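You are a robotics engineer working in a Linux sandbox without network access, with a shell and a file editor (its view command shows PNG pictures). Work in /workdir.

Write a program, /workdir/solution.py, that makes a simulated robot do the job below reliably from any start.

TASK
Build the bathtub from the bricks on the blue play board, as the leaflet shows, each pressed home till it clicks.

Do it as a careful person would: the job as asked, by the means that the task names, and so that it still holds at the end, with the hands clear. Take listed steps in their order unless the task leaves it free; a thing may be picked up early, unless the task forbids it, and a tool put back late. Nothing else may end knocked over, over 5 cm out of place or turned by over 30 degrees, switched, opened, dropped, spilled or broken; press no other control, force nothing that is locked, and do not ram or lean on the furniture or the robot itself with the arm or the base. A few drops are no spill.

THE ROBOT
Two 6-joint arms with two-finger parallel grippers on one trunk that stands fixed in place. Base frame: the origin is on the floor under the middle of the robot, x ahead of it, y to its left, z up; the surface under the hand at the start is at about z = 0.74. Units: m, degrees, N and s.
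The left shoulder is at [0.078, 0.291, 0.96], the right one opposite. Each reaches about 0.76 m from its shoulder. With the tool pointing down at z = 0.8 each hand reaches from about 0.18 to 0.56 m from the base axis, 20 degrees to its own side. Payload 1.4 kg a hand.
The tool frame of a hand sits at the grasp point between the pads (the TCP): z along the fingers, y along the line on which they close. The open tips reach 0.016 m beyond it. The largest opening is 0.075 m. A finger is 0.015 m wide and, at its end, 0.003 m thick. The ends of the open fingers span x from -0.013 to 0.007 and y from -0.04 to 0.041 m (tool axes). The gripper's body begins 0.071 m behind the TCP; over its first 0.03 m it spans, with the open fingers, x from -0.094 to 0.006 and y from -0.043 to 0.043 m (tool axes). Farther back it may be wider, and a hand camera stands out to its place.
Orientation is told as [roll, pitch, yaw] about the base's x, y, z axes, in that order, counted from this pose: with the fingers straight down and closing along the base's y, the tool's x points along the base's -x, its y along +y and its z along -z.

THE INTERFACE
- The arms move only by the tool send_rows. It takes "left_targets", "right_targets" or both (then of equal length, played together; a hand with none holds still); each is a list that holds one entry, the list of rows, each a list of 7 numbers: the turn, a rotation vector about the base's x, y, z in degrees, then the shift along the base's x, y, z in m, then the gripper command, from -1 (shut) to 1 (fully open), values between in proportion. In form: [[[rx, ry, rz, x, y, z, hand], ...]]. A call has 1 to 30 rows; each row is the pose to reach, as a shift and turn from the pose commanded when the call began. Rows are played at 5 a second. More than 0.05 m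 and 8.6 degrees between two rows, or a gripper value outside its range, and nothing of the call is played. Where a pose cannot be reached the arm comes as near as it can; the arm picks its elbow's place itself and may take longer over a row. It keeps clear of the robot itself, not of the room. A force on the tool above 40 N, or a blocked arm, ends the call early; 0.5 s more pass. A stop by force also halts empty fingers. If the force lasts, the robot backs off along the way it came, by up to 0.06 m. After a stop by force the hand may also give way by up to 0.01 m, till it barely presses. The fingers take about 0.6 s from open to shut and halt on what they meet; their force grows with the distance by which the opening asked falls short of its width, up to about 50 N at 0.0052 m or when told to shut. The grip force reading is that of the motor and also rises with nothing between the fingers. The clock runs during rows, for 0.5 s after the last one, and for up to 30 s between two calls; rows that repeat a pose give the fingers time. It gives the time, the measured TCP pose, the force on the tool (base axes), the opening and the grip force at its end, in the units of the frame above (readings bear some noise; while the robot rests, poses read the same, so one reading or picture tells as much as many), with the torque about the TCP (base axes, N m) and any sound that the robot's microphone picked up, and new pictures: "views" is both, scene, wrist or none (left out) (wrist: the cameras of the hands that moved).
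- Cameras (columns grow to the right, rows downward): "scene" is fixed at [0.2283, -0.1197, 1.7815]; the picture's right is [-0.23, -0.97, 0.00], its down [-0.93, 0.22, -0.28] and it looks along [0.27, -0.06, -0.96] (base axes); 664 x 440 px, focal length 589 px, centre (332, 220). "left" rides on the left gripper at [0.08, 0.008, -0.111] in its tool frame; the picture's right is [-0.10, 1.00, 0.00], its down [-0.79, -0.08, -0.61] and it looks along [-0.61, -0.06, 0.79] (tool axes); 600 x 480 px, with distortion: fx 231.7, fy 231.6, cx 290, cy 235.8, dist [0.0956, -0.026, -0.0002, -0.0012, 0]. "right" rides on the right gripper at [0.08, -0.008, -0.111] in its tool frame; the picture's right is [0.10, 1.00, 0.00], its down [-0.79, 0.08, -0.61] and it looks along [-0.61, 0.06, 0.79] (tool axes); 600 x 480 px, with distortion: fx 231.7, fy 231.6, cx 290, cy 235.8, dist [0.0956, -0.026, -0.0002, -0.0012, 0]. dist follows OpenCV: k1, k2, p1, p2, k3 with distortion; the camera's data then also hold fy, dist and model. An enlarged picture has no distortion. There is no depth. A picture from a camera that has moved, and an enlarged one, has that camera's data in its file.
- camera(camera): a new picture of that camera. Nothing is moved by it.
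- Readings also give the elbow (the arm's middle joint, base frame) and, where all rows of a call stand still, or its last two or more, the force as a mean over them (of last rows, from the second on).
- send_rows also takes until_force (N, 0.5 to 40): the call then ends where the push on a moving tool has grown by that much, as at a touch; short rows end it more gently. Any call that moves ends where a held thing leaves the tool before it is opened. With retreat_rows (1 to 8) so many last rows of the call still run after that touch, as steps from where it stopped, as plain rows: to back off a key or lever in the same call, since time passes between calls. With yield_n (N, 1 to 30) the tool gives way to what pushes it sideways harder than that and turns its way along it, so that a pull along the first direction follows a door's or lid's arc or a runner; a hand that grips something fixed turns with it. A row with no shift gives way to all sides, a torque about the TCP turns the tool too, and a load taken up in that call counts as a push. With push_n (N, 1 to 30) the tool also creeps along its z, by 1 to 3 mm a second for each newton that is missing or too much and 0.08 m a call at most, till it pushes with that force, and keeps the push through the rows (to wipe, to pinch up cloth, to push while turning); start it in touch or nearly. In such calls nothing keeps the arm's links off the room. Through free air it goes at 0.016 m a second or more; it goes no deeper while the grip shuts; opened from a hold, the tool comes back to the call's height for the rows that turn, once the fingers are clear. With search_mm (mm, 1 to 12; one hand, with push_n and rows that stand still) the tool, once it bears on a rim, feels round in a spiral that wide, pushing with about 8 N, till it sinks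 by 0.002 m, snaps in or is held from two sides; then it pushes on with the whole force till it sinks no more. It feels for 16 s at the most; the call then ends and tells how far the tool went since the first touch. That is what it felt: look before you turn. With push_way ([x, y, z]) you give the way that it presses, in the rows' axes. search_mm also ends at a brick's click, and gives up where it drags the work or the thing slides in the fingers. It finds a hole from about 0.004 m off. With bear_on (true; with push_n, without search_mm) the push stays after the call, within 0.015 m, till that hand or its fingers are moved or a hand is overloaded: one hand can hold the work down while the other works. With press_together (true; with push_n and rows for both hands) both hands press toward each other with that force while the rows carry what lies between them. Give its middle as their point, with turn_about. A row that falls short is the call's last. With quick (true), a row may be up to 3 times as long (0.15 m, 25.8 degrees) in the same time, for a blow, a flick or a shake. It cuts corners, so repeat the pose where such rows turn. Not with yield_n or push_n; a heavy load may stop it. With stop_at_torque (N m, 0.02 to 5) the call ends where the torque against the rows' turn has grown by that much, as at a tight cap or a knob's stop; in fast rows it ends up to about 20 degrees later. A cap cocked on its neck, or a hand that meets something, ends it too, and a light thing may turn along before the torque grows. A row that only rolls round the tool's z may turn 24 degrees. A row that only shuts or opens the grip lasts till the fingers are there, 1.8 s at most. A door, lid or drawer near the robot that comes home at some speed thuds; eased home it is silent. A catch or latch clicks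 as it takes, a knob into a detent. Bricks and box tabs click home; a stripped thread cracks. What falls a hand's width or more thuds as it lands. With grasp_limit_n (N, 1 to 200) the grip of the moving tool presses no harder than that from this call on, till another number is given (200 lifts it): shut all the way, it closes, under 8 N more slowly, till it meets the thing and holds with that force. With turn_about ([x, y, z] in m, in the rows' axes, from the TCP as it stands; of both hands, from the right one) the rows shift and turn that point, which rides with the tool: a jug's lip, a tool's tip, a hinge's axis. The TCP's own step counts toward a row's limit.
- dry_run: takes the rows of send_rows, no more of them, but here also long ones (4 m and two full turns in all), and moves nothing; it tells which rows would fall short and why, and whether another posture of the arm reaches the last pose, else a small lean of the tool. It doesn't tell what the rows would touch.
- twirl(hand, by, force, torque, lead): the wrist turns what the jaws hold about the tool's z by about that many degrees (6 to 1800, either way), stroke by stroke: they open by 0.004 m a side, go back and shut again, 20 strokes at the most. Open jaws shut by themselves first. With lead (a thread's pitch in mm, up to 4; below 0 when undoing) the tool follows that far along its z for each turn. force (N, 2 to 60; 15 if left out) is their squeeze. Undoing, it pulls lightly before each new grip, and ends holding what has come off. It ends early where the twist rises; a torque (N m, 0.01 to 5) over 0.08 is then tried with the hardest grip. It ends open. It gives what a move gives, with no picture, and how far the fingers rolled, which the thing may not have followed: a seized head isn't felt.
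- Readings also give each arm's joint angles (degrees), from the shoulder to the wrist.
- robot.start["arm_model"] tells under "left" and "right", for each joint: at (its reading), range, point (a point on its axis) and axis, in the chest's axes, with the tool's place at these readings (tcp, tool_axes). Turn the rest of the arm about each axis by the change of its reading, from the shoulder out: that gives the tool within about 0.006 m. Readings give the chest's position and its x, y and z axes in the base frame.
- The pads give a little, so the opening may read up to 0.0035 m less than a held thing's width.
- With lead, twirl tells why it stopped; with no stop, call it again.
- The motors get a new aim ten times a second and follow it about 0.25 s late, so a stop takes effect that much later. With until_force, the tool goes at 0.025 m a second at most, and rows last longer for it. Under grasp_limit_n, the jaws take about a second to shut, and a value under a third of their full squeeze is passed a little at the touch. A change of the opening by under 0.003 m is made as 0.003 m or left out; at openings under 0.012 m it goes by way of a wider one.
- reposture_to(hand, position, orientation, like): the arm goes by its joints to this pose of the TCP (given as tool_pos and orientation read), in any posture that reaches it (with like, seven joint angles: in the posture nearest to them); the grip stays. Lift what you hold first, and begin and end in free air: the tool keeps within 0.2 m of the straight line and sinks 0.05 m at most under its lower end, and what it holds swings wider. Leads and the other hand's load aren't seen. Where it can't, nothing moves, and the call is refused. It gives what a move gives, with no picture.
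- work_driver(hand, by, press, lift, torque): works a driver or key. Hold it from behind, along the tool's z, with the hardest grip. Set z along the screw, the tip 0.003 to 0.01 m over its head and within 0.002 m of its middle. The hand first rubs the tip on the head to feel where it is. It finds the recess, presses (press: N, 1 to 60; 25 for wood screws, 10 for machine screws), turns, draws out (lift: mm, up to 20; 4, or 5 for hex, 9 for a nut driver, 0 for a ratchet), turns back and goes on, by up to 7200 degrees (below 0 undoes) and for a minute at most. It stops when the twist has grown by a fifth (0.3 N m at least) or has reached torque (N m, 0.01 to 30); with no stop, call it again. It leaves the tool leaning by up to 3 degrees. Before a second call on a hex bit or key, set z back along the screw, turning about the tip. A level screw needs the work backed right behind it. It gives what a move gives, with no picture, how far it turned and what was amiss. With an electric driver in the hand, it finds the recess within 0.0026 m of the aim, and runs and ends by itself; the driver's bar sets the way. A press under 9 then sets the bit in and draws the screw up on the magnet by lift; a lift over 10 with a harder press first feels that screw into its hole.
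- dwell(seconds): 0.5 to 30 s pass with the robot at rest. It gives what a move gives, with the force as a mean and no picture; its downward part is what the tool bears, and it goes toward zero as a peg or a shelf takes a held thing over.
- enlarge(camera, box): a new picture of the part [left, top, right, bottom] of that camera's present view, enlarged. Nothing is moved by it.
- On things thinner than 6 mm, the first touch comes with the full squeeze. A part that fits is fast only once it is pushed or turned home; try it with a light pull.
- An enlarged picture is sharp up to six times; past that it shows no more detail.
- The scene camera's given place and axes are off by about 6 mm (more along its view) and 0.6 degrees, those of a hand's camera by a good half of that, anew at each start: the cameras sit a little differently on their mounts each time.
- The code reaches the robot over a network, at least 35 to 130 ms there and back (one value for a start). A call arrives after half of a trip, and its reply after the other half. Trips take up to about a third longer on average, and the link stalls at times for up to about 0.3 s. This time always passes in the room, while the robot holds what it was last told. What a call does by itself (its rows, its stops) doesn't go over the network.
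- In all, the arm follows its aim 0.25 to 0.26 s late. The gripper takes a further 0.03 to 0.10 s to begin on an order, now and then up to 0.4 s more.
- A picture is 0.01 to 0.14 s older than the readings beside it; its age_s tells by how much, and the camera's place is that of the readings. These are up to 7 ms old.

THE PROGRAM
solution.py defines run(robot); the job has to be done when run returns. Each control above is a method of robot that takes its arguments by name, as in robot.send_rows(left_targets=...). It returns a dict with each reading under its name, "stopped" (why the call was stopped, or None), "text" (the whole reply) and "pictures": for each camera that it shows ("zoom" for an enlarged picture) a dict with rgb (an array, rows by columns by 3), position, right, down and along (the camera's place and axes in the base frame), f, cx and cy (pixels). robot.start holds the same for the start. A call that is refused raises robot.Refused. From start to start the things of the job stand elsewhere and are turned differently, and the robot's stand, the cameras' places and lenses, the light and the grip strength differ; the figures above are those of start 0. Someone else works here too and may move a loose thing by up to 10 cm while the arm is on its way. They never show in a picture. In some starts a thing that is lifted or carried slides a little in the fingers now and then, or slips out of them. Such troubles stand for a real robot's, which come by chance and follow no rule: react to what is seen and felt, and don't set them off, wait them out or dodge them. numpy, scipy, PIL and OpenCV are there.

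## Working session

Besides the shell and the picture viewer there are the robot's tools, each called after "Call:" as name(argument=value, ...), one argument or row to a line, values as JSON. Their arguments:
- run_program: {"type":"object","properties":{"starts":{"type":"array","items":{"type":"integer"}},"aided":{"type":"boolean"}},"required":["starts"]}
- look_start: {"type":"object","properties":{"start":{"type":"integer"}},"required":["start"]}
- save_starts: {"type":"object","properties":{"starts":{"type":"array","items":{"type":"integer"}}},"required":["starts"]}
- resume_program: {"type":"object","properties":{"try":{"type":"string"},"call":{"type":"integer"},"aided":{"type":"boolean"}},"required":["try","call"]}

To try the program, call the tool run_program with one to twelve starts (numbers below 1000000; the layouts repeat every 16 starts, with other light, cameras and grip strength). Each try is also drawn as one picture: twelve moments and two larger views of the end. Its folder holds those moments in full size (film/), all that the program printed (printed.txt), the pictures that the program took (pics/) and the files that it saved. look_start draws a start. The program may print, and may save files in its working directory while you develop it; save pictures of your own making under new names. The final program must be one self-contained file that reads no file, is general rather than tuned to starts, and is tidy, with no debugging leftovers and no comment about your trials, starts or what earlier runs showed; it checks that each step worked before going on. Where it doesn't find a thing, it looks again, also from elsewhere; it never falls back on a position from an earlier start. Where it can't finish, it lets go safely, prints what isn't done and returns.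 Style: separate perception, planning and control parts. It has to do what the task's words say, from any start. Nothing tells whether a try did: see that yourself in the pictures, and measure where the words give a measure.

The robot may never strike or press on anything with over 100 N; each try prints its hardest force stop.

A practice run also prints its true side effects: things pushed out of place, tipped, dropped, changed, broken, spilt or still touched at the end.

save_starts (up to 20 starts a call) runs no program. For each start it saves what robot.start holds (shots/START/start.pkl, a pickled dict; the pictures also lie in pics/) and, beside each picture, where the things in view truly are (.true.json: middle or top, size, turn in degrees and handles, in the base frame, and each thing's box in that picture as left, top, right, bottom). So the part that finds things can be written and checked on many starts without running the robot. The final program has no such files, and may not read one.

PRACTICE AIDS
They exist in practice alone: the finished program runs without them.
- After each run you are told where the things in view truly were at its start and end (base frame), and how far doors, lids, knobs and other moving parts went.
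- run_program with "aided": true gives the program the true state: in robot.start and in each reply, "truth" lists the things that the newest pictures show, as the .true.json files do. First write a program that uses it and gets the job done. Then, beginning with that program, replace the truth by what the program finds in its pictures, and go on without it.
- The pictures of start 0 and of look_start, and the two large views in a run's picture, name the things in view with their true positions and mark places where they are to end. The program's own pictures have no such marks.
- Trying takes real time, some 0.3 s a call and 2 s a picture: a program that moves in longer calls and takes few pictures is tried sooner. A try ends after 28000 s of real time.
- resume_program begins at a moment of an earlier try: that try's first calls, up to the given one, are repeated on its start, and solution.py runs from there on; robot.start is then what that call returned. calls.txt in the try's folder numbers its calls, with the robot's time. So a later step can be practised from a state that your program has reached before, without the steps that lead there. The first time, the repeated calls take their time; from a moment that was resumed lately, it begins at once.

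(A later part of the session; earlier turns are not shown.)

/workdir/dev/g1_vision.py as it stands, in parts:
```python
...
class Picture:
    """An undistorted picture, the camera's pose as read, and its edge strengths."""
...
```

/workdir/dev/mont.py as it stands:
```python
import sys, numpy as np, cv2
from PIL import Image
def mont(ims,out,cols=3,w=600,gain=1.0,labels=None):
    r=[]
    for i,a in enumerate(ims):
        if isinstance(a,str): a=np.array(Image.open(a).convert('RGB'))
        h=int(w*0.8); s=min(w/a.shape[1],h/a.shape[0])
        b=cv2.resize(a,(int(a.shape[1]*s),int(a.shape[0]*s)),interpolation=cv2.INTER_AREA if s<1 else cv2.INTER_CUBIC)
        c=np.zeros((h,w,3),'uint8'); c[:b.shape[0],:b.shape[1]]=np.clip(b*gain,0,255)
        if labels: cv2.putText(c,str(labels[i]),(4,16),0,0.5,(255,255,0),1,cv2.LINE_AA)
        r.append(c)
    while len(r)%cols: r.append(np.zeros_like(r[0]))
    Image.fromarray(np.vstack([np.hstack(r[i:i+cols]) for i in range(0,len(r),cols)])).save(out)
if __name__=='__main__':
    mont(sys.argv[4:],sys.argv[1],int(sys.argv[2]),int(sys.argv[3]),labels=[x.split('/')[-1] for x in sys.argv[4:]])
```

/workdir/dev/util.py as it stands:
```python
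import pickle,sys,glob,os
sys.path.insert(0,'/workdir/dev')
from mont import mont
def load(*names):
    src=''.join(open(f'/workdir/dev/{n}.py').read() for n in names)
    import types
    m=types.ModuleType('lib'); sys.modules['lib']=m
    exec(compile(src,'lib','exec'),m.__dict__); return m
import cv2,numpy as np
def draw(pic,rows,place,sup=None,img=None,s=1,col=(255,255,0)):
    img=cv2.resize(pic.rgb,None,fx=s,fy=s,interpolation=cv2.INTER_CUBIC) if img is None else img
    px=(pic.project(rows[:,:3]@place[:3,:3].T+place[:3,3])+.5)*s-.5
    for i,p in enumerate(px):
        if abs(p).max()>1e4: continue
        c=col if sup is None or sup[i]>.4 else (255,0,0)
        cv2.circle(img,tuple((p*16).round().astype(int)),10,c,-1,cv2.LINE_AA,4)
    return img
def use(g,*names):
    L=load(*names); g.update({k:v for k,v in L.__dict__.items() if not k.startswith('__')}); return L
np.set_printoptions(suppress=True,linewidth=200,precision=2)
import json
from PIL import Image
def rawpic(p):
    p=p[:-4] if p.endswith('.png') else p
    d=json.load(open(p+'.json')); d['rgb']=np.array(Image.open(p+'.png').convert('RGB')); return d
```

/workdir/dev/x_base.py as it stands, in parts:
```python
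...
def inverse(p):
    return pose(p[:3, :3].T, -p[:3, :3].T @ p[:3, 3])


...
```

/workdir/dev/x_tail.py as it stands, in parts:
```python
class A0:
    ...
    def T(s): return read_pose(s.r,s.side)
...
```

Call:
run_program(
  starts=[0,1,2,3,5,6,7,8,9,11,13,14],
  aided=true,
)

```text
start 0: the program ran to its end; ended at 19 s after 34 calls; force stops 0; side effects: none; picture: runs/022_start0/film.png
truly, at the start (base frame, m): green base plate middle [0.455, -0.21, 0.753], turned -44.0 degrees; yellow two-by-four brick middle [0.478, -0.082, 0.759], turned -160.0 degrees; yellow two-by-four brick middle [0.464, 0.15, 0.759], turned -89.0 degrees; white two-by-eight building plate middle [0.463, -0.408, 0.753], turned -88.0 degrees; white two-by-eight building plate middle [0.523, 0.024, 0.753], turned 91.0 degrees; blue two-by-three building plate middle [0.485, -0.542, 0.753], turned 78.0 degrees; blue two-by-three building plate middle [0.54, -0.354, 0.753], turned 165.0 degrees; white one-by-six brick middle [0.514, -0.453, 0.759], turned 90.0 degrees; white one-by-six brick middle [0.573, 0.029, 0.759], turned -91.0 degrees; white one-by-four brick middle [0.602, -0.543, 0.759], turned 77.0 degrees; white one-by-four brick middle [0.474, 0.039, 0.759], turned 102.0 degrees; pink round brick middle [0.595, -0.082, 0.759], turned 48.0 degrees; brown one-by-four building plate middle [0.531, 0.133, 0.753], turned 70.0 degrees; purple one-by-two brick middle [0.43, -0.557, 0.756], turned -18.0 degrees; grey one-by-two brick middle [0.464, -0.599, 0.759], turned -14.0 degrees; red round brick middle [0.631, 0.055, 0.759], turned -1.0 degrees
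truly, at the end (base frame, m): green base plate middle [0.455, -0.21, 0.753], turned -44.0 degrees; yellow two-by-four brick middle [0.478, -0.082, 0.759], turned -160.0 degrees; yellow two-by-four brick middle [0.464, 0.15, 0.759], turned -89.0 degrees; white two-by-eight building plate middle [0.463, -0.408, 0.753], turned -88.0 degrees; white two-by-eight building plate middle [0.523, 0.024, 0.753], turned 91.0 degrees; blue two-by-three building plate middle [0.485, -0.542, 0.753], turned 78.0 degrees; blue two-by-three building plate middle [0.54, -0.354, 0.753], turned 165.0 degrees; white one-by-six brick middle [0.514, -0.453, 0.759], turned 90.0 degrees; white one-by-six brick middle [0.573, 0.029, 0.759], turned -91.0 degrees; white one-by-four brick middle [0.602, -0.543, 0.759], turned 77.0 degrees; white one-by-four brick middle [0.474, 0.039, 0.759], turned 102.0 degrees; pink round brick middle [0.595, -0.082, 0.759], turned 48.0 degrees; brown one-by-four building plate middle [0.531, 0.133, 0.753], turned 70.0 degrees; purple one-by-two brick middle [0.43, -0.557, 0.756], turned -18.0 degrees; grey one-by-two brick middle [0.464, -0.599, 0.759], turned -14.0 degrees; red round brick middle [0.631, 0.055, 0.759], turned -1.0 degrees

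start 1: the program ran to its end; ended at 21 s after 34 calls; force stops 0; side effects: none; picture: runs/022_start1/film.png
truly, at the start (base frame, m): green base plate middle [0.5, -0.173, 0.753], turned -1.0 degrees; yellow two-by-four brick middle [0.639, 0.148, 0.759], turned -91.0 degrees; yellow two-by-four brick middle [0.464, 0.15, 0.759], turned -89.0 degrees; white two-by-eight building plate middle [0.446, -0.429, 0.753], turned -169.0 degrees; white two-by-eight building plate middle [0.523, 0.024, 0.753], turned 91.0 degrees; blue two-by-three building plate middle [0.643, -0.526, 0.753], turned -147.0 degrees; blue two-by-three building plate middle [0.479, -0.532, 0.753], turned 3.0 degrees; white one-by-six brick middle [0.642, -0.351, 0.759], turned 47.0 degrees; white one-by-six brick middle [0.611, 0.005, 0.759], turned -19.0 degrees; white one-by-four brick middle [0.42, -0.602, 0.748], turned -97.0 degrees; white one-by-four brick middle [0.438, 0.077, 0.758], turned -35.0 degrees; pink round brick middle [0.628, -0.093, 0.759], turned -64.0 degrees; brown one-by-four building plate middle [0.516, 0.148, 0.753], turned 88.0 degrees; purple one-by-two brick middle [0.54, -0.35, 0.759], turned -11.0 degrees; grey one-by-two brick middle [0.532, -0.542, 0.759], turned 66.0 degrees; red round brick middle [0.588, 0.06, 0.759], turned -96.0 degrees
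truly, at the end (base frame, m): green base plate middle [0.5, -0.173, 0.753], turned -1.0 degrees; yellow two-by-four brick middle [0.639, 0.148, 0.759], turned -91.0 degrees; yellow two-by-four brick middle [0.464, 0.15, 0.759], turned -89.0 degrees; white two-by-eight building plate middle [0.446, -0.429, 0.753], turned -169.0 degrees; white two-by-eight building plate middle [0.523, 0.024, 0.753], turned 91.0 degrees; blue two-by-three building plate middle [0.643, -0.526, 0.753], turned -147.0 degrees; blue two-by-three building plate middle [0.479, -0.532, 0.753], turned 3.0 degrees; white one-by-six brick middle [0.642, -0.351, 0.759], turned 47.0 degrees; white one-by-six brick middle [0.611, 0.005, 0.759], turned -19.0 degrees; white one-by-four brick middle [0.42, -0.602, 0.748], turned -97.0 degrees; white one-by-four brick middle [0.438, 0.077, 0.758], turned -35.0 degrees; pink round brick middle [0.628, -0.093, 0.759], turned -64.0 degrees; brown one-by-four building plate middle [0.516, 0.148, 0.753], turned 88.0 degrees; purple one-by-two brick middle [0.54, -0.35, 0.759], turned -11.0 degrees; grey one-by-two brick middle [0.532, -0.542, 0.759], turned 66.0 degrees; red round brick middle [0.588, 0.06, 0.759], turned -96.0 degrees

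start 2: the program ran to its end; ended at 21 s after 34 calls; force stops 0; side effects: none; picture: runs/022_start2/film.png
truly, at the start (base frame, m): green base plate middle [0.553, -0.166, 0.753], turned 177.0 degrees; yellow two-by-four brick middle [0.639, 0.248, 0.759], turned -91.0 degrees; yellow two-by-four brick middle [0.464, 0.25, 0.759], turned -89.0 degrees; white two-by-eight building plate middle [0.463, -0.308, 0.753], turned -88.0 degrees; white two-by-eight building plate middle [0.523, 0.124, 0.753], turned 91.0 degrees; blue two-by-three building plate middle [0.548, -0.488, 0.753], turned 103.0 degrees; blue two-by-three building plate middle [0.635, -0.27, 0.753], turned 103.0 degrees; white one-by-six brick middle [0.64, -0.439, 0.759], turned 61.0 degrees; white one-by-six brick middle [0.434, 0.124, 0.758], turned -28.0 degrees; white one-by-four brick middle [0.572, -0.412, 0.759], turned -89.0 degrees; white one-by-four brick middle [0.636, 0.014, 0.759], turned 85.0 degrees; pink round brick middle [0.493, 0.02, 0.759], turned 58.0 degrees; brown one-by-four building plate middle [0.51, 0.233, 0.753], turned 95.0 degrees; purple one-by-two brick middle [0.523, -0.299, 0.759], turned 58.0 degrees; grey one-by-two brick middle [0.492, -0.503, 0.759], turned -22.0 degrees; red round brick middle [0.622, 0.162, 0.759], turned -74.0 degrees
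truly, at the end (base frame, m): green base plate middle [0.553, -0.166, 0.753], turned 177.0 degrees; yellow two-by-four brick middle [0.639, 0.248, 0.759], turned -91.0 degrees; yellow two-by-four brick middle [0.464, 0.25, 0.759], turned -89.0 degrees; white two-by-eight building plate middle [0.463, -0.308, 0.753], turned -88.0 degrees; white two-by-eight building plate middle [0.523, 0.124, 0.753], turned 91.0 degrees; blue two-by-three building plate middle [0.548, -0.488, 0.753], turned 103.0 degrees; blue two-by-three building plate middle [0.635, -0.27, 0.753], turned 103.0 degrees; white one-by-six brick middle [0.64, -0.439, 0.759], turned 61.0 degrees; white one-by-six brick middle [0.434, 0.124, 0.758], turned -28.0 degrees; white one-by-four brick middle [0.572, -0.412, 0.759], turned -89.0 degrees; white one-by-four brick middle [0.636, 0.014, 0.759], turned 85.0 degrees; pink round brick middle [0.493, 0.02, 0.759], turned 58.0 degrees; brown one-by-four building plate middle [0.51, 0.233, 0.753], turned 95.0 degrees; purple one-by-two brick middle [0.523, -0.299, 0.759], turned 58.0 degrees; grey one-by-two brick middle [0.492, -0.503, 0.759], turned -22.0 degrees; red round brick middle [0.622, 0.162, 0.759], turned -74.0 degrees

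start 3: the program ran to its end; ended at 22 s after 34 calls; force stops 0; side effects: none; picture: runs/022_start3/film.png
truly, at the start (base frame, m): green base plate middle [0.446, -0.147, 0.753], turned -78.0 degrees; yellow two-by-four brick middle [0.625, 0.213, 0.759], turned 84.0 degrees; yellow two-by-four brick middle [0.494, 0.243, 0.759], turned -26.0 degrees; white two-by-eight building plate middle [0.432, -0.328, 0.752], turned -136.0 degrees; white two-by-eight building plate middle [0.473, 0.065, 0.753], turned 14.0 degrees; blue two-by-three building plate middle [0.588, -0.457, 0.753], turned -15.0 degrees; blue two-by-three building plate middle [0.592, -0.276, 0.753], turned -88.0 degrees; white one-by-six brick middle [0.52, -0.398, 0.759], turned 99.0 degrees; white one-by-six brick middle [0.564, 0.128, 0.759], turned -90.0 degrees; white one-by-four brick middle [0.64, -0.362, 0.759], turned -66.0 degrees; white one-by-four brick middle [0.448, 0.152, 0.759], turned -91.0 degrees; pink round brick middle [0.583, 0.017, 0.759], turned 128.0 degrees; brown one-by-four building plate middle [0.51, 0.169, 0.753], turned -127.0 degrees; purple one-by-two brick middle [0.458, -0.499, 0.759], turned -89.0 degrees; grey one-by-two brick middle [0.582, -0.346, 0.759], turned -143.0 degrees; red round brick middle [0.631, 0.09, 0.759], turned -105.0 degrees
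truly, at the end (base frame, m): green base plate middle [0.446, -0.147, 0.753], turned -78.0 degrees; yellow two-by-four brick middle [0.625, 0.213, 0.759], turned 84.0 degrees; yellow two-by-four brick middle [0.494, 0.243, 0.759], turned -26.0 degrees; white two-by-eight building plate middle [0.432, -0.328, 0.752], turned -136.0 degrees; white two-by-eight building plate middle [0.473, 0.065, 0.753], turned 14.0 degrees; blue two-by-three building plate middle [0.588, -0.457, 0.753], turned -15.0 degrees; blue two-by-three building plate middle [0.592, -0.276, 0.753], turned -88.0 degrees; white one-by-six brick middle [0.52, -0.398, 0.759], turned 99.0 degrees; white one-by-six brick middle [0.564, 0.128, 0.759], turned -90.0 degrees; white one-by-four brick middle [0.64, -0.362, 0.759], turned -66.0 degrees; white one-by-four brick middle [0.448, 0.152, 0.759], turned -91.0 degrees; pink round brick middle [0.583, 0.017, 0.759], turned 128.0 degrees; brown one-by-four building plate middle [0.51, 0.169, 0.753], turned -127.0 degrees; purple one-by-two brick middle [0.458, -0.499, 0.759], turned -89.0 degrees; grey one-by-two brick middle [0.582, -0.346, 0.759], turned -143.0 degrees; red round brick middle [0.631, 0.09, 0.759], turned -105.0 degrees

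start 5: the program ran to its end; ended at 19 s after 34 calls; force stops 0; side effects: none; picture: runs/022_start5/film.png
truly, at the start (base frame, m): green base plate middle [0.558, -0.147, 0.753], turned 84.0 degrees; yellow two-by-four brick middle [0.639, 0.248, 0.759], turned -91.0 degrees; yellow two-by-four brick middle [0.447, 0.233, 0.759], turned 44.0 degrees; white two-by-eight building plate middle [0.463, -0.308, 0.753], turned -88.0 degrees; white two-by-eight building plate middle [0.523, 0.124, 0.753], turned 91.0 degrees; blue two-by-three building plate middle [0.511, -0.48, 0.753], turned 43.0 degrees; blue two-by-three building plate middle [0.629, -0.474, 0.753], turned 150.0 degrees; white one-by-six brick middle [0.514, -0.353, 0.759], turned 90.0 degrees; white one-by-six brick middle [0.42, 0.128, 0.748], turned 95.0 degrees; white one-by-four brick middle [0.432, -0.456, 0.757], turned 163.0 degrees; white one-by-four brick middle [0.45, 0.04, 0.759], turned -166.0 degrees; pink round brick middle [0.605, 0.015, 0.759], turned -180.0 degrees; brown one-by-four building plate middle [0.547, 0.218, 0.753], turned 8.0 degrees; purple one-by-two brick middle [0.625, -0.368, 0.759], turned 132.0 degrees; grey one-by-two brick middle [0.599, -0.297, 0.759], turned -33.0 degrees; red round brick middle [0.603, 0.175, 0.759], turned -173.0 degrees
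truly, at the end (base frame, m): green base plate middle [0.558, -0.147, 0.753], turned 84.0 degrees; yellow two-by-four brick middle [0.639, 0.248, 0.759], turned -91.0 degrees; yellow two-by-four brick middle [0.447, 0.233, 0.759], turned 44.0 degrees; white two-by-eight building plate middle [0.463, -0.308, 0.753], turned -88.0 degrees; white two-by-eight building plate middle [0.523, 0.124, 0.753], turned 91.0 degrees; blue two-by-three building plate middle [0.511, -0.48, 0.753], turned 43.0 degrees; blue two-by-three building plate middle [0.629, -0.474, 0.753], turned 150.0 degrees; white one-by-six brick middle [0.514, -0.353, 0.759], turned 90.0 degrees; white one-by-six brick middle [0.42, 0.128, 0.748], turned 95.0 degrees; white one-by-four brick middle [0.432, -0.456, 0.757], turned 163.0 degrees; white one-by-four brick middle [0.45, 0.04, 0.759], turned -166.0 degrees; pink round brick middle [0.605, 0.015, 0.759], turned -180.0 degrees; brown one-by-four building plate middle [0.547, 0.218, 0.753], turned 8.0 degrees; purple one-by-two brick middle [0.625, -0.368, 0.759], turned 132.0 degrees; grey one-by-two brick middle [0.599, -0.297, 0.759], turned -33.0 degrees; red round brick middle [0.603, 0.175, 0.759], turned -173.0 degrees

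start 6: the program ran to its end; ended at 22 s after 34 calls; force stops 0; side effects: none; picture: runs/022_start6/film.png
truly, at the start (base frame, m): green base plate middle [0.446, -0.262, 0.753], turned -1.0 degrees; yellow two-by-four brick middle [0.639, 0.148, 0.759], turned -91.0 degrees; yellow two-by-four brick middle [0.435, 0.14, 0.757], turned 85.0 degrees; white two-by-eight building plate middle [0.447, -0.407, 0.753], turned -104.0 degrees; white two-by-eight building plate middle [0.523, 0.024, 0.753], turned 91.0 degrees; blue two-by-three building plate middle [0.632, -0.544, 0.753], turned 173.0 degrees; blue two-by-three building plate middle [0.464, -0.556, 0.753], turned -58.0 degrees; white one-by-six brick middle [0.514, -0.453, 0.759], turned 90.0 degrees; white one-by-six brick middle [0.573, 0.029, 0.759], turned -91.0 degrees; white one-by-four brick middle [0.588, -0.426, 0.759], turned -60.0 degrees; white one-by-four brick middle [0.437, -0.046, 0.758], turned 59.0 degrees; pink round brick middle [0.448, 0.022, 0.759], turned 114.0 degrees; brown one-by-four building plate middle [0.608, 0.042, 0.753], turned -91.0 degrees; purple one-by-two brick middle [0.553, -0.574, 0.759], turned -158.0 degrees; grey one-by-two brick middle [0.643, -0.366, 0.759], turned -105.0 degrees; red round brick middle [0.483, 0.101, 0.759], turned -179.0 degrees
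truly, at the end (base frame, m): green base plate middle [0.446, -0.262, 0.753], turned -1.0 degrees; yellow two-by-four brick middle [0.639, 0.148, 0.759], turned -91.0 degrees; yellow two-by-four brick middle [0.435, 0.14, 0.757], turned 85.0 degrees; white two-by-eight building plate middle [0.447, -0.407, 0.753], turned -104.0 degrees; white two-by-eight building plate middle [0.523, 0.024, 0.753], turned 91.0 degrees; blue two-by-three building plate middle [0.632, -0.544, 0.753], turned 173.0 degrees; blue two-by-three building plate middle [0.464, -0.556, 0.753], turned -58.0 degrees; white one-by-six brick middle [0.514, -0.453, 0.759], turned 90.0 degrees; white one-by-six brick middle [0.573, 0.029, 0.759], turned -91.0 degrees; white one-by-four brick middle [0.588, -0.426, 0.759], turned -60.0 degrees; white one-by-four brick middle [0.437, -0.046, 0.758], turned 59.0 degrees; pink round brick middle [0.448, 0.022, 0.759], turned 114.0 degrees; brown one-by-four building plate middle [0.608, 0.042, 0.753], turned -91.0 degrees; purple one-by-two brick middle [0.553, -0.574, 0.759], turned -158.0 degrees; grey one-by-two brick middle [0.643, -0.366, 0.759], turned -105.0 degrees; red round brick middle [0.483, 0.101, 0.759], turned -179.0 degrees

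start 7: the program ran to its end; ended at 21 s after 34 calls; force stops 0; side effects: none; picture: runs/022_start7/film.png
truly, at the start (base frame, m): green base plate middle [0.579, -0.161, 0.753], turned 7.0 degrees; yellow two-by-four brick middle [0.636, 0.199, 0.759], turned -90.0 degrees; yellow two-by-four brick middle [0.484, -0.056, 0.759], turned -178.0 degrees; white two-by-eight building plate middle [0.461, -0.358, 0.753], turned -88.0 degrees; white two-by-eight building plate middle [0.52, 0.074, 0.753], turned 91.0 degrees; blue two-by-three building plate middle [0.472, -0.53, 0.753], turned -111.0 degrees; blue two-by-three building plate middle [0.535, -0.316, 0.753], turned -80.0 degrees; white one-by-six brick middle [0.634, -0.333, 0.759], turned 68.0 degrees; white one-by-six brick middle [0.586, 0.085, 0.759], turned 101.0 degrees; white one-by-four brick middle [0.641, -0.428, 0.759], turned -128.0 degrees; white one-by-four brick middle [0.418, 0.03, 0.748], turned 80.0 degrees; pink round brick middle [0.618, -0.003, 0.759], turned -80.0 degrees; brown one-by-four building plate middle [0.513, 0.199, 0.753], turned 88.0 degrees; purple one-by-two brick middle [0.541, -0.395, 0.759], turned -147.0 degrees; grey one-by-two brick middle [0.62, -0.499, 0.759], turned 4.0 degrees; red round brick middle [0.558, 0.201, 0.759], turned -133.0 degrees
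truly, at the end (base frame, m): green base plate middle [0.579, -0.161, 0.753], turned 7.0 degrees; yellow two-by-four brick middle [0.636, 0.199, 0.759], turned -90.0 degrees; yellow two-by-four brick middle [0.484, -0.056, 0.759], turned -178.0 degrees; white two-by-eight building plate middle [0.461, -0.358, 0.753], turned -88.0 degrees; white two-by-eight building plate middle [0.52, 0.074, 0.753], turned 91.0 degrees; blue two-by-three building plate middle [0.472, -0.53, 0.753], turned -111.0 degrees; blue two-by-three building plate middle [0.535, -0.316, 0.753], turned -80.0 degrees; white one-by-six brick middle [0.634, -0.333, 0.759], turned 68.0 degrees; white one-by-six brick middle [0.586, 0.085, 0.759], turned 101.0 degrees; white one-by-four brick middle [0.641, -0.428, 0.759], turned -128.0 degrees; white one-by-four brick middle [0.418, 0.03, 0.748], turned 80.0 degrees; pink round brick middle [0.618, -0.003, 0.759], turned -80.0 degrees; brown one-by-four building plate middle [0.513, 0.199, 0.753], turned 88.0 degrees; purple one-by-two brick middle [0.541, -0.395, 0.759], turned -147.0 degrees; grey one-by-two brick middle [0.62, -0.499, 0.759], turned 4.0 degrees; red round brick middle [0.558, 0.201, 0.759], turned -133.0 degrees

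start 8: the program ran to its end; ended at 19 s after 34 calls; force stops 0; side effects: none; picture: runs/022_start8/film.png
truly, at the start (base frame, m): green base plate middle [0.562, -0.21, 0.753], turned -141.0 degrees; yellow two-by-four brick middle [0.639, 0.148, 0.759], turned -91.0 degrees; yellow two-by-four brick middle [0.437, 0.122, 0.758], turned -16.0 degrees; white two-by-eight building plate middle [0.463, -0.408, 0.753], turned -88.0 degrees; white two-by-eight building plate middle [0.523, 0.024, 0.753], turned 91.0 degrees; blue two-by-three building plate middle [0.596, -0.365, 0.753], turned 35.0 degrees; blue two-by-three building plate middle [0.432, -0.516, 0.75], turned 69.0 degrees; white one-by-six brick middle [0.514, -0.453, 0.759], turned 90.0 degrees; white one-by-six brick middle [0.594, 0.02, 0.759], turned 50.0 degrees; white one-by-four brick middle [0.643, -0.474, 0.759], turned 95.0 degrees; white one-by-four brick middle [0.426, 0.016, 0.748], turned -92.0 degrees; pink round brick middle [0.579, -0.063, 0.759], turned -92.0 degrees; brown one-by-four building plate middle [0.537, 0.165, 0.753], turned 166.0 degrees; purple one-by-two brick middle [0.576, -0.451, 0.759], turned -12.0 degrees; grey one-by-two brick middle [0.466, -0.605, 0.759], turned 111.0 degrees; red round brick middle [0.598, 0.164, 0.759], turned 178.0 degrees
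truly, at the end (base frame, m): green base plate middle [0.562, -0.21, 0.753], turned -141.0 degrees; yellow two-by-four brick middle [0.639, 0.148, 0.759], turned -91.0 degrees; yellow two-by-four brick middle [0.437, 0.122, 0.758], turned -16.0 degrees; white two-by-eight building plate middle [0.463, -0.408, 0.753], turned -88.0 degrees; white two-by-eight building plate middle [0.523, 0.024, 0.753], turned 91.0 degrees; blue two-by-three building plate middle [0.596, -0.365, 0.753], turned 35.0 degrees; blue two-by-three building plate middle [0.432, -0.516, 0.75], turned 69.0 degrees; white one-by-six brick middle [0.514, -0.453, 0.759], turned 90.0 degrees; white one-by-six brick middle [0.594, 0.02, 0.759], turned 50.0 degrees; white one-by-four brick middle [0.643, -0.474, 0.759], turned 95.0 degrees; white one-by-four brick middle [0.426, 0.016, 0.748], turned -92.0 degrees; pink round brick middle [0.579, -0.063, 0.759], turned -92.0 degrees; brown one-by-four building plate middle [0.537, 0.165, 0.753], turned 166.0 degrees; purple one-by-two brick middle [0.576, -0.451, 0.759], turned -12.0 degrees; grey one-by-two brick middle [0.466, -0.605, 0.759], turned 111.0 degrees; red round brick middle [0.598, 0.164, 0.759], turned 178.0 degrees

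start 9: the program ran to its end; ended at 22 s after 34 calls; force stops 0; side effects: none; picture: runs/022_start9/film.png
truly, at the start (base frame, m): green base plate middle [0.552, -0.187, 0.753], turned -121.0 degrees; yellow two-by-four brick middle [0.635, 0.196, 0.759], turned -90.0 degrees; yellow two-by-four brick middle [0.46, 0.195, 0.759], turned -88.0 degrees; white two-by-eight building plate middle [0.467, -0.363, 0.753], turned -87.0 degrees; white two-by-eight building plate middle [0.521, 0.07, 0.753], turned 92.0 degrees; blue two-by-three building plate middle [0.448, -0.533, 0.751], turned 99.0 degrees; blue two-by-three building plate middle [0.585, -0.319, 0.753], turned 94.0 degrees; white one-by-six brick middle [0.519, -0.407, 0.759], turned 91.0 degrees; white one-by-six brick middle [0.631, 0.122, 0.759], turned -3.0 degrees; white one-by-four brick middle [0.598, -0.438, 0.759], turned -29.0 degrees; white one-by-four brick middle [0.573, -0.048, 0.759], turned 88.0 degrees; pink round brick middle [0.617, 0.023, 0.759], turned 29.0 degrees; brown one-by-four building plate middle [0.558, 0.206, 0.753], turned -13.0 degrees; purple one-by-two brick middle [0.512, -0.504, 0.759], turned -151.0 degrees; grey one-by-two brick middle [0.575, -0.549, 0.759], turned 75.0 degrees; red round brick middle [0.456, -0.042, 0.759], turned -45.0 degrees
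truly, at the end (base frame, m): green base plate middle [0.552, -0.187, 0.753], turned -121.0 degrees; yellow two-by-four brick middle [0.635, 0.196, 0.759], turned -90.0 degrees; yellow two-by-four brick middle [0.46, 0.195, 0.759], turned -88.0 degrees; white two-by-eight building plate middle [0.467, -0.363, 0.753], turned -87.0 degrees; white two-by-eight building plate middle [0.521, 0.07, 0.753], turned 92.0 degrees; blue two-by-three building plate middle [0.448, -0.533, 0.751], turned 99.0 degrees; blue two-by-three building plate middle [0.585, -0.319, 0.753], turned 94.0 degrees; white one-by-six brick middle [0.519, -0.407, 0.759], turned 91.0 degrees; white one-by-six brick middle [0.631, 0.122, 0.759], turned -3.0 degrees; white one-by-four brick middle [0.598, -0.438, 0.759], turned -29.0 degrees; white one-by-four brick middle [0.573, -0.048, 0.759], turned 88.0 degrees; pink round brick middle [0.617, 0.023, 0.759], turned 29.0 degrees; brown one-by-four building plate middle [0.558, 0.206, 0.753], turned -13.0 degrees; purple one-by-two brick middle [0.512, -0.504, 0.759], turned -151.0 degrees; grey one-by-two brick middle [0.575, -0.549, 0.759], turned 75.0 degrees; red round brick middle [0.456, -0.042, 0.759], turned -45.0 degrees

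start 11: the program ran to its end; ended at 19 s after 34 calls; force stops 0; side effects: none; picture: runs/022_start11/film.png
truly, at the start (base frame, m): green base plate middle [0.524, -0.163, 0.753], turned -172.0 degrees; yellow two-by-four brick middle [0.639, 0.198, 0.759], turned -91.0 degrees; yellow two-by-four brick middle [0.464, 0.2, 0.759], turned -89.0 degrees; white two-by-eight building plate middle [0.463, -0.358, 0.753], turned -88.0 degrees; white two-by-eight building plate middle [0.523, 0.074, 0.753], turned 91.0 degrees; blue two-by-three building plate middle [0.544, -0.533, 0.753], turned -89.0 degrees; blue two-by-three building plate middle [0.632, -0.292, 0.753], turned -124.0 degrees; white one-by-six brick middle [0.464, -0.456, 0.759], turned -178.0 degrees; white one-by-six brick middle [0.632, 0.102, 0.759], turned -143.0 degrees; white one-by-four brick middle [0.634, -0.505, 0.759], turned -109.0 degrees; white one-by-four brick middle [0.459, -0.028, 0.759], turned -136.0 degrees; pink round brick middle [0.617, 0.018, 0.759], turned 80.0 degrees; brown one-by-four building plate middle [0.516, 0.198, 0.753], turned 88.0 degrees; purple one-by-two brick middle [0.596, -0.372, 0.759], turned -126.0 degrees; grey one-by-two brick middle [0.433, -0.514, 0.756], turned 45.0 degrees; red round brick middle [0.466, 0.036, 0.759], turned 15.0 degrees
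truly, at the end (base frame, m): green base plate middle [0.524, -0.163, 0.753], turned -172.0 degrees; yellow two-by-four brick middle [0.639, 0.198, 0.759], turned -91.0 degrees; yellow two-by-four brick middle [0.464, 0.2, 0.759], turned -89.0 degrees; white two-by-eight building plate middle [0.463, -0.358, 0.753], turned -88.0 degrees; white two-by-eight building plate middle [0.523, 0.074, 0.753], turned 91.0 degrees; blue two-by-three building plate middle [0.544, -0.533, 0.753], turned -89.0 degrees; blue two-by-three building plate middle [0.632, -0.292, 0.753], turned -124.0 degrees; white one-by-six brick middle [0.464, -0.456, 0.759], turned -178.0 degrees; white one-by-six brick middle [0.632, 0.102, 0.759], turned -143.0 degrees; white one-by-four brick middle [0.634, -0.505, 0.759], turned -109.0 degrees; white one-by-four brick middle [0.459, -0.028, 0.759], turned -136.0 degrees; pink round brick middle [0.617, 0.018, 0.759], turned 80.0 degrees; brown one-by-four building plate middle [0.516, 0.198, 0.753], turned 88.0 degrees; purple one-by-two brick middle [0.596, -0.372, 0.759], turned -126.0 degrees; grey one-by-two brick middle [0.433, -0.514, 0.756], turned 45.0 degrees; red round brick middle [0.466, 0.036, 0.759], turned 15.0 degrees

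start 13: the program ran to its end; ended at 22 s after 34 calls; force stops 0; side effects: none; picture: runs/022_start13/film.png
truly, at the start (base frame, m): green base plate middle [0.448, -0.236, 0.753], turned 38.0 degrees; yellow two-by-four brick middle [0.639, 0.098, 0.759], turned -91.0 degrees; yellow two-by-four brick middle [0.472, 0.082, 0.759], turned -94.0 degrees; white two-by-eight building plate middle [0.461, -0.424, 0.753], turned -90.0 degrees; white two-by-eight building plate middle [0.523, -0.026, 0.753], turned 91.0 degrees; blue two-by-three building plate middle [0.454, -0.58, 0.753], turned 34.0 degrees; blue two-by-three building plate middle [0.552, -0.384, 0.753], turned -90.0 degrees; white one-by-six brick middle [0.615, -0.422, 0.759], turned 74.0 degrees; white one-by-six brick middle [0.642, -0.041, 0.759], turned 111.0 degrees; white one-by-four brick middle [0.6, -0.571, 0.759], turned 12.0 degrees; white one-by-four brick middle [0.471, -0.047, 0.759], turned 59.0 degrees; pink round brick middle [0.643, -0.139, 0.759], turned 72.0 degrees; brown one-by-four building plate middle [0.516, 0.098, 0.753], turned 88.0 degrees; purple one-by-two brick middle [0.525, -0.466, 0.759], turned -68.0 degrees; grey one-by-two brick middle [0.447, -0.638, 0.759], turned 135.0 degrees; red round brick middle [0.507, -0.128, 0.759], turned -83.0 degrees
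truly, at the end (base frame, m): green base plate middle [0.448, -0.236, 0.753], turned 38.0 degrees; yellow two-by-four brick middle [0.639, 0.098, 0.759], turned -91.0 degrees; yellow two-by-four brick middle [0.472, 0.082, 0.759], turned -94.0 degrees; white two-by-eight building plate middle [0.461, -0.424, 0.753], turned -90.0 degrees; white two-by-eight building plate middle [0.523, -0.026, 0.753], turned 91.0 degrees; blue two-by-three building plate middle [0.454, -0.58, 0.753], turned 34.0 degrees; blue two-by-three building plate middle [0.552, -0.384, 0.753], turned -90.0 degrees; white one-by-six brick middle [0.615, -0.422, 0.759], turned 74.0 degrees; white one-by-six brick middle [0.642, -0.041, 0.759], turned 111.0 degrees; white one-by-four brick middle [0.6, -0.571, 0.759], turned 12.0 degrees; white one-by-four brick middle [0.471, -0.047, 0.759], turned 59.0 degrees; pink round brick middle [0.643, -0.139, 0.759], turned 72.0 degrees; brown one-by-four building plate middle [0.516, 0.098, 0.753], turned 88.0 degrees; purple one-by-two brick middle [0.525, -0.466, 0.759], turned -68.0 degrees; grey one-by-two brick middle [0.447, -0.638, 0.759], turned 135.0 degrees; red round brick middle [0.507, -0.128, 0.759], turned -83.0 degrees

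start 14: the program ran to its end; ended at 22 s after 34 calls; force stops 0; side effects: none; picture: runs/022_start14/film.png
truly, at the start (base frame, m): green base plate middle [0.472, -0.141, 0.753], turned 84.0 degrees; yellow two-by-four brick middle [0.62, 0.261, 0.759], turned -5.0 degrees; yellow two-by-four brick middle [0.464, 0.25, 0.759], turned -89.0 degrees; white two-by-eight building plate middle [0.463, -0.308, 0.753], turned -88.0 degrees; white two-by-eight building plate middle [0.523, 0.124, 0.753], turned 91.0 degrees; blue two-by-three building plate middle [0.469, -0.455, 0.753], turned -174.0 degrees; blue two-by-three building plate middle [0.581, -0.266, 0.753], turned 93.0 degrees; white one-by-six brick middle [0.514, -0.353, 0.759], turned 90.0 degrees; white one-by-six brick middle [0.573, 0.129, 0.759], turned -91.0 degrees; white one-by-four brick middle [0.616, -0.4, 0.759], turned -11.0 degrees; white one-by-four brick middle [0.433, 0.126, 0.757], turned -10.0 degrees; pink round brick middle [0.603, 0.003, 0.759], turned 110.0 degrees; brown one-by-four building plate middle [0.433, 0.048, 0.751], turned 166.0 degrees; purple one-by-two brick middle [0.643, -0.337, 0.759], turned 59.0 degrees; grey one-by-two brick middle [0.622, -0.451, 0.759], turned -74.0 degrees; red round brick middle [0.563, 0.255, 0.759], turned 53.0 degrees
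truly, at the end (base frame, m): green base plate middle [0.472, -0.141, 0.753], turned 84.0 degrees; yellow two-by-four brick middle [0.62, 0.261, 0.759], turned -5.0 degrees; yellow two-by-four brick middle [0.464, 0.25, 0.759], turned -89.0 degrees; white two-by-eight building plate middle [0.463, -0.308, 0.753], turned -88.0 degrees; white two-by-eight building plate middle [0.523, 0.124, 0.753], turned 91.0 degrees; blue two-by-three building plate middle [0.469, -0.455, 0.753], turned -174.0 degrees; blue two-by-three building plate middle [0.581, -0.266, 0.753], turned 93.0 degrees; white one-by-six brick middle [0.514, -0.353, 0.759], turned 90.0 degrees; white one-by-six brick middle [0.573, 0.129, 0.759], turned -91.0 degrees; white one-by-four brick middle [0.616, -0.4, 0.759], turned -11.0 degrees; white one-by-four brick middle [0.433, 0.126, 0.757], turned -10.0 degrees; pink round brick middle [0.603, 0.003, 0.759], turned 110.0 degrees; brown one-by-four building plate middle [0.433, 0.048, 0.751], turned 166.0 degrees; purple one-by-two brick middle [0.643, -0.337, 0.759], turned 59.0 degrees; grey one-by-two brick middle [0.622, -0.451, 0.759], turned -74.0 degrees; red round brick middle [0.563, 0.255, 0.759], turned 53.0 degrees
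```

```bash
cd /workdir; cat > /tmp/v.py <<'EOF'
import sys; sys.path.insert(0,'/workdir/dev')
from util import *
use(globals(),'g0_geom','g1_vision','g2_kin')
def top(view,scale=2.0):
    cam=view['T']@inverse(view['tool']); c=cam[:3,3]; h=c[2]-760; f=scale*h
    x0,x1,y0,y1=370,700,c[1]-190,c[1]+190
    W,H=int((y1-y0)*scale),int((x1-x0)*scale)
    Kv=np.array([[f,0,(y1-c[1])*scale],[0,f,(x1-c[0])*scale],[0,0,1]]); Rv=np.array([[0,-1,0],[-1,0,0],[0,0,-1.]]).T
    out=np.zeros((H,W,3),np.uint8)
    for t in view['tiles']:
        p=Picture(t); K=np.array([[p.f,0,p.centre[0]],[0,p.f,p.centre[1]],[0,0,1]])
        Hm=Kv@Rv.T@cam[:3,:3]@np.linalg.inv(K)
        w=cv2.warpPerspective(p.rgb,Hm,(W,H),flags=cv2.INTER_CUBIC,borderMode=cv2.BORDER_REPLICATE); m=cv2.warpPerspective(np.ones(p.rgb.shape[:2],np.uint8),Hm,(W,H),flags=cv2.INTER_NEAREST)
        out[m>0]=w[m>0]
    return out
rows=[]
for st in (5,8):
    d=pickle.load(open(f'runs/022_start{st}/survey.pkl','rb'))
    ims=[top(d['views'][i]) for i in (0,1,4,3,2)]
    rows+= [np.hstack([im[:660,:759] for im in ims[:2]]+[ims[4][:660,:759]])]
cv2.imwrite('pics/t.png',np.vstack(rows)[...,::-1])
EOF
python3 /tmp/v.py
```

```text
(no output)
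```

View /workdir/pics/t.png

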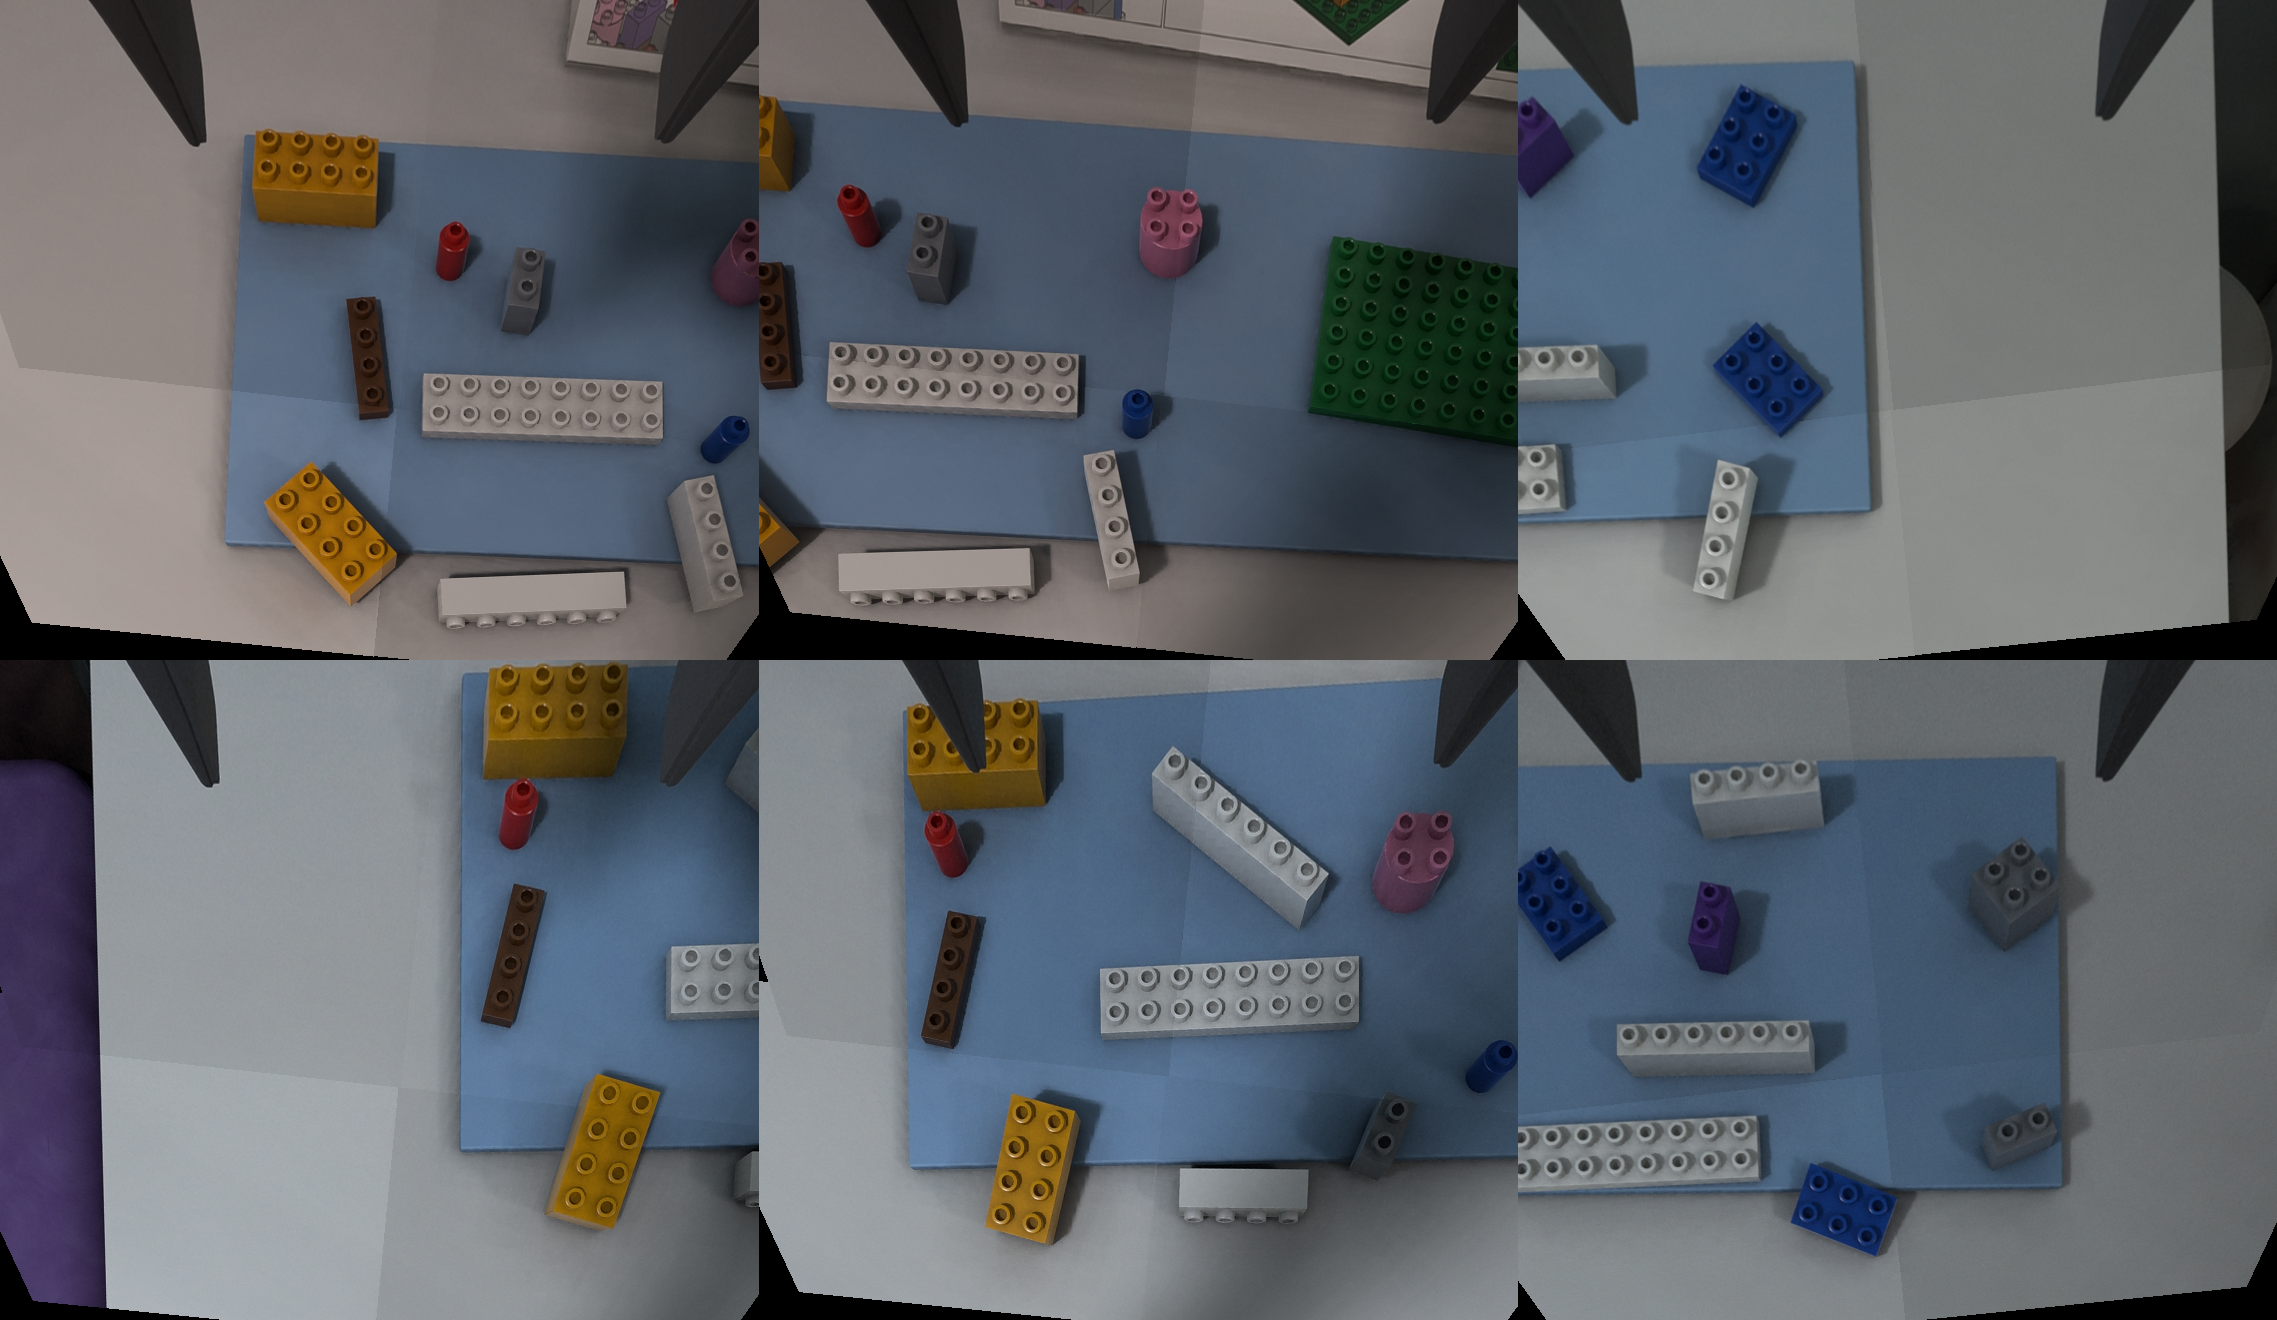

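```bash
cd /workdir; cat > /tmp/v.py <<'EOF'
import sys; sys.path.insert(0,'/workdir/dev')
from util import *
use(globals(),'g0_geom','g1_vision','g2_kin')
def top(view,scale=2.0):
    cam=view['T']@inverse(view['tool']); c=cam[:3,3]; h=c[2]-765; f=scale*h
    x0,x1,y0,y1=360,700,c[1]-200,c[1]+200
    W,H=int((y1-y0)*scale),int((x1-x0)*scale)
    Kv=np.array([[f,0,(y1-c[1])*scale],[0,f,(x1-c[0])*scale],[0,0,1]]); Rv=np.array([[0,-1,0],[-1,0,0],[0,0,-1.]]).T
    out=np.zeros((H,W,3),np.uint8)
    for t in view['tiles']:
        p=Picture(t); K=np.array([[p.f,0,p.centre[0]],[0,p.f,p.centre[1]],[0,0,1]])
        Hm=Kv@Rv.T@cam[:3,:3]@np.linalg.inv(K)
        w=cv2.warpPerspective(p.rgb,Hm,(W,H),flags=cv2.INTER_CUBIC,borderMode=cv2.BORDER_REPLICATE); m=cv2.warpPerspective(np.ones(p.rgb.shape[:2],np.uint8),Hm,(W,H),flags=cv2.INTER_NEAREST)
        out[m>0]=w[m>0]
    return out
def rings(im,s=2.0):
    L=np.log(cv2.GaussianBlur(im.astype(np.float32),(0,0),.8)+14)
    gx,gy=cv2.Sobel(L,cv2.CV_32F,1,0,scale=1/8),cv2.Sobel(L,cv2.CV_32F,0,1,scale=1/8)
    xx,yy,xy=[v.mean(2) for v in (gx*gx,gy*gy,gx*gy)]; n=xx+yy+.02**2
    A,B=(xx-yy)/n,2*xy/n; g=np.sqrt(n); ax,ay=gx.mean(2)/g,gy.mean(2)/g
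    y,x=np.mgrid[-13:14,-13:14]; r=np.hypot(x,y)/s; a=np.arctan2(y,x)
    def ring(R): k=np.exp(-.5*((r-R)/.35)**2); return (k/k.sum())
    f=lambda I,k:cv2.filter2D(I,-1,k.astype(np.float32))
    hole=f(ax,ring(2.9)*np.cos(a))+f(ay,ring(2.9)*np.sin(a))
    rim=f(A,ring(4.63)*np.cos(2*a))+f(B,ring(4.63)*np.sin(2*a))
    return hole,rim
rows=[]
for st,i in ((5,1),(8,2),(3,0),(13,4),(14,1),(7,3)):
    d=pickle.load(open(f'runs/022_start{st}/survey.pkl','rb'))
    im=top(d['views'][i]); h,r=rings(im); sc=.7*h+.3*r
    ys,xs=np.nonzero((sc>=cv2.dilate(sc,np.ones((11,11))))&(sc>.3))
    im=im.copy()
    for x,y in zip(xs,ys): cv2.putText(im,'%d'%(100*sc[y,x]),(x-9,y+4),0,.4,(255,255,0) if sc[y,x]>.45 else (255,0,0),1)
    rows.append(im)
cv2.imwrite('pics/t.png',np.vstack([np.hstack(rows[:3]),np.hstack(rows[3:])])[...,::-1])
EOF
python3 /tmp/v.py
```

```text
(no output)
```

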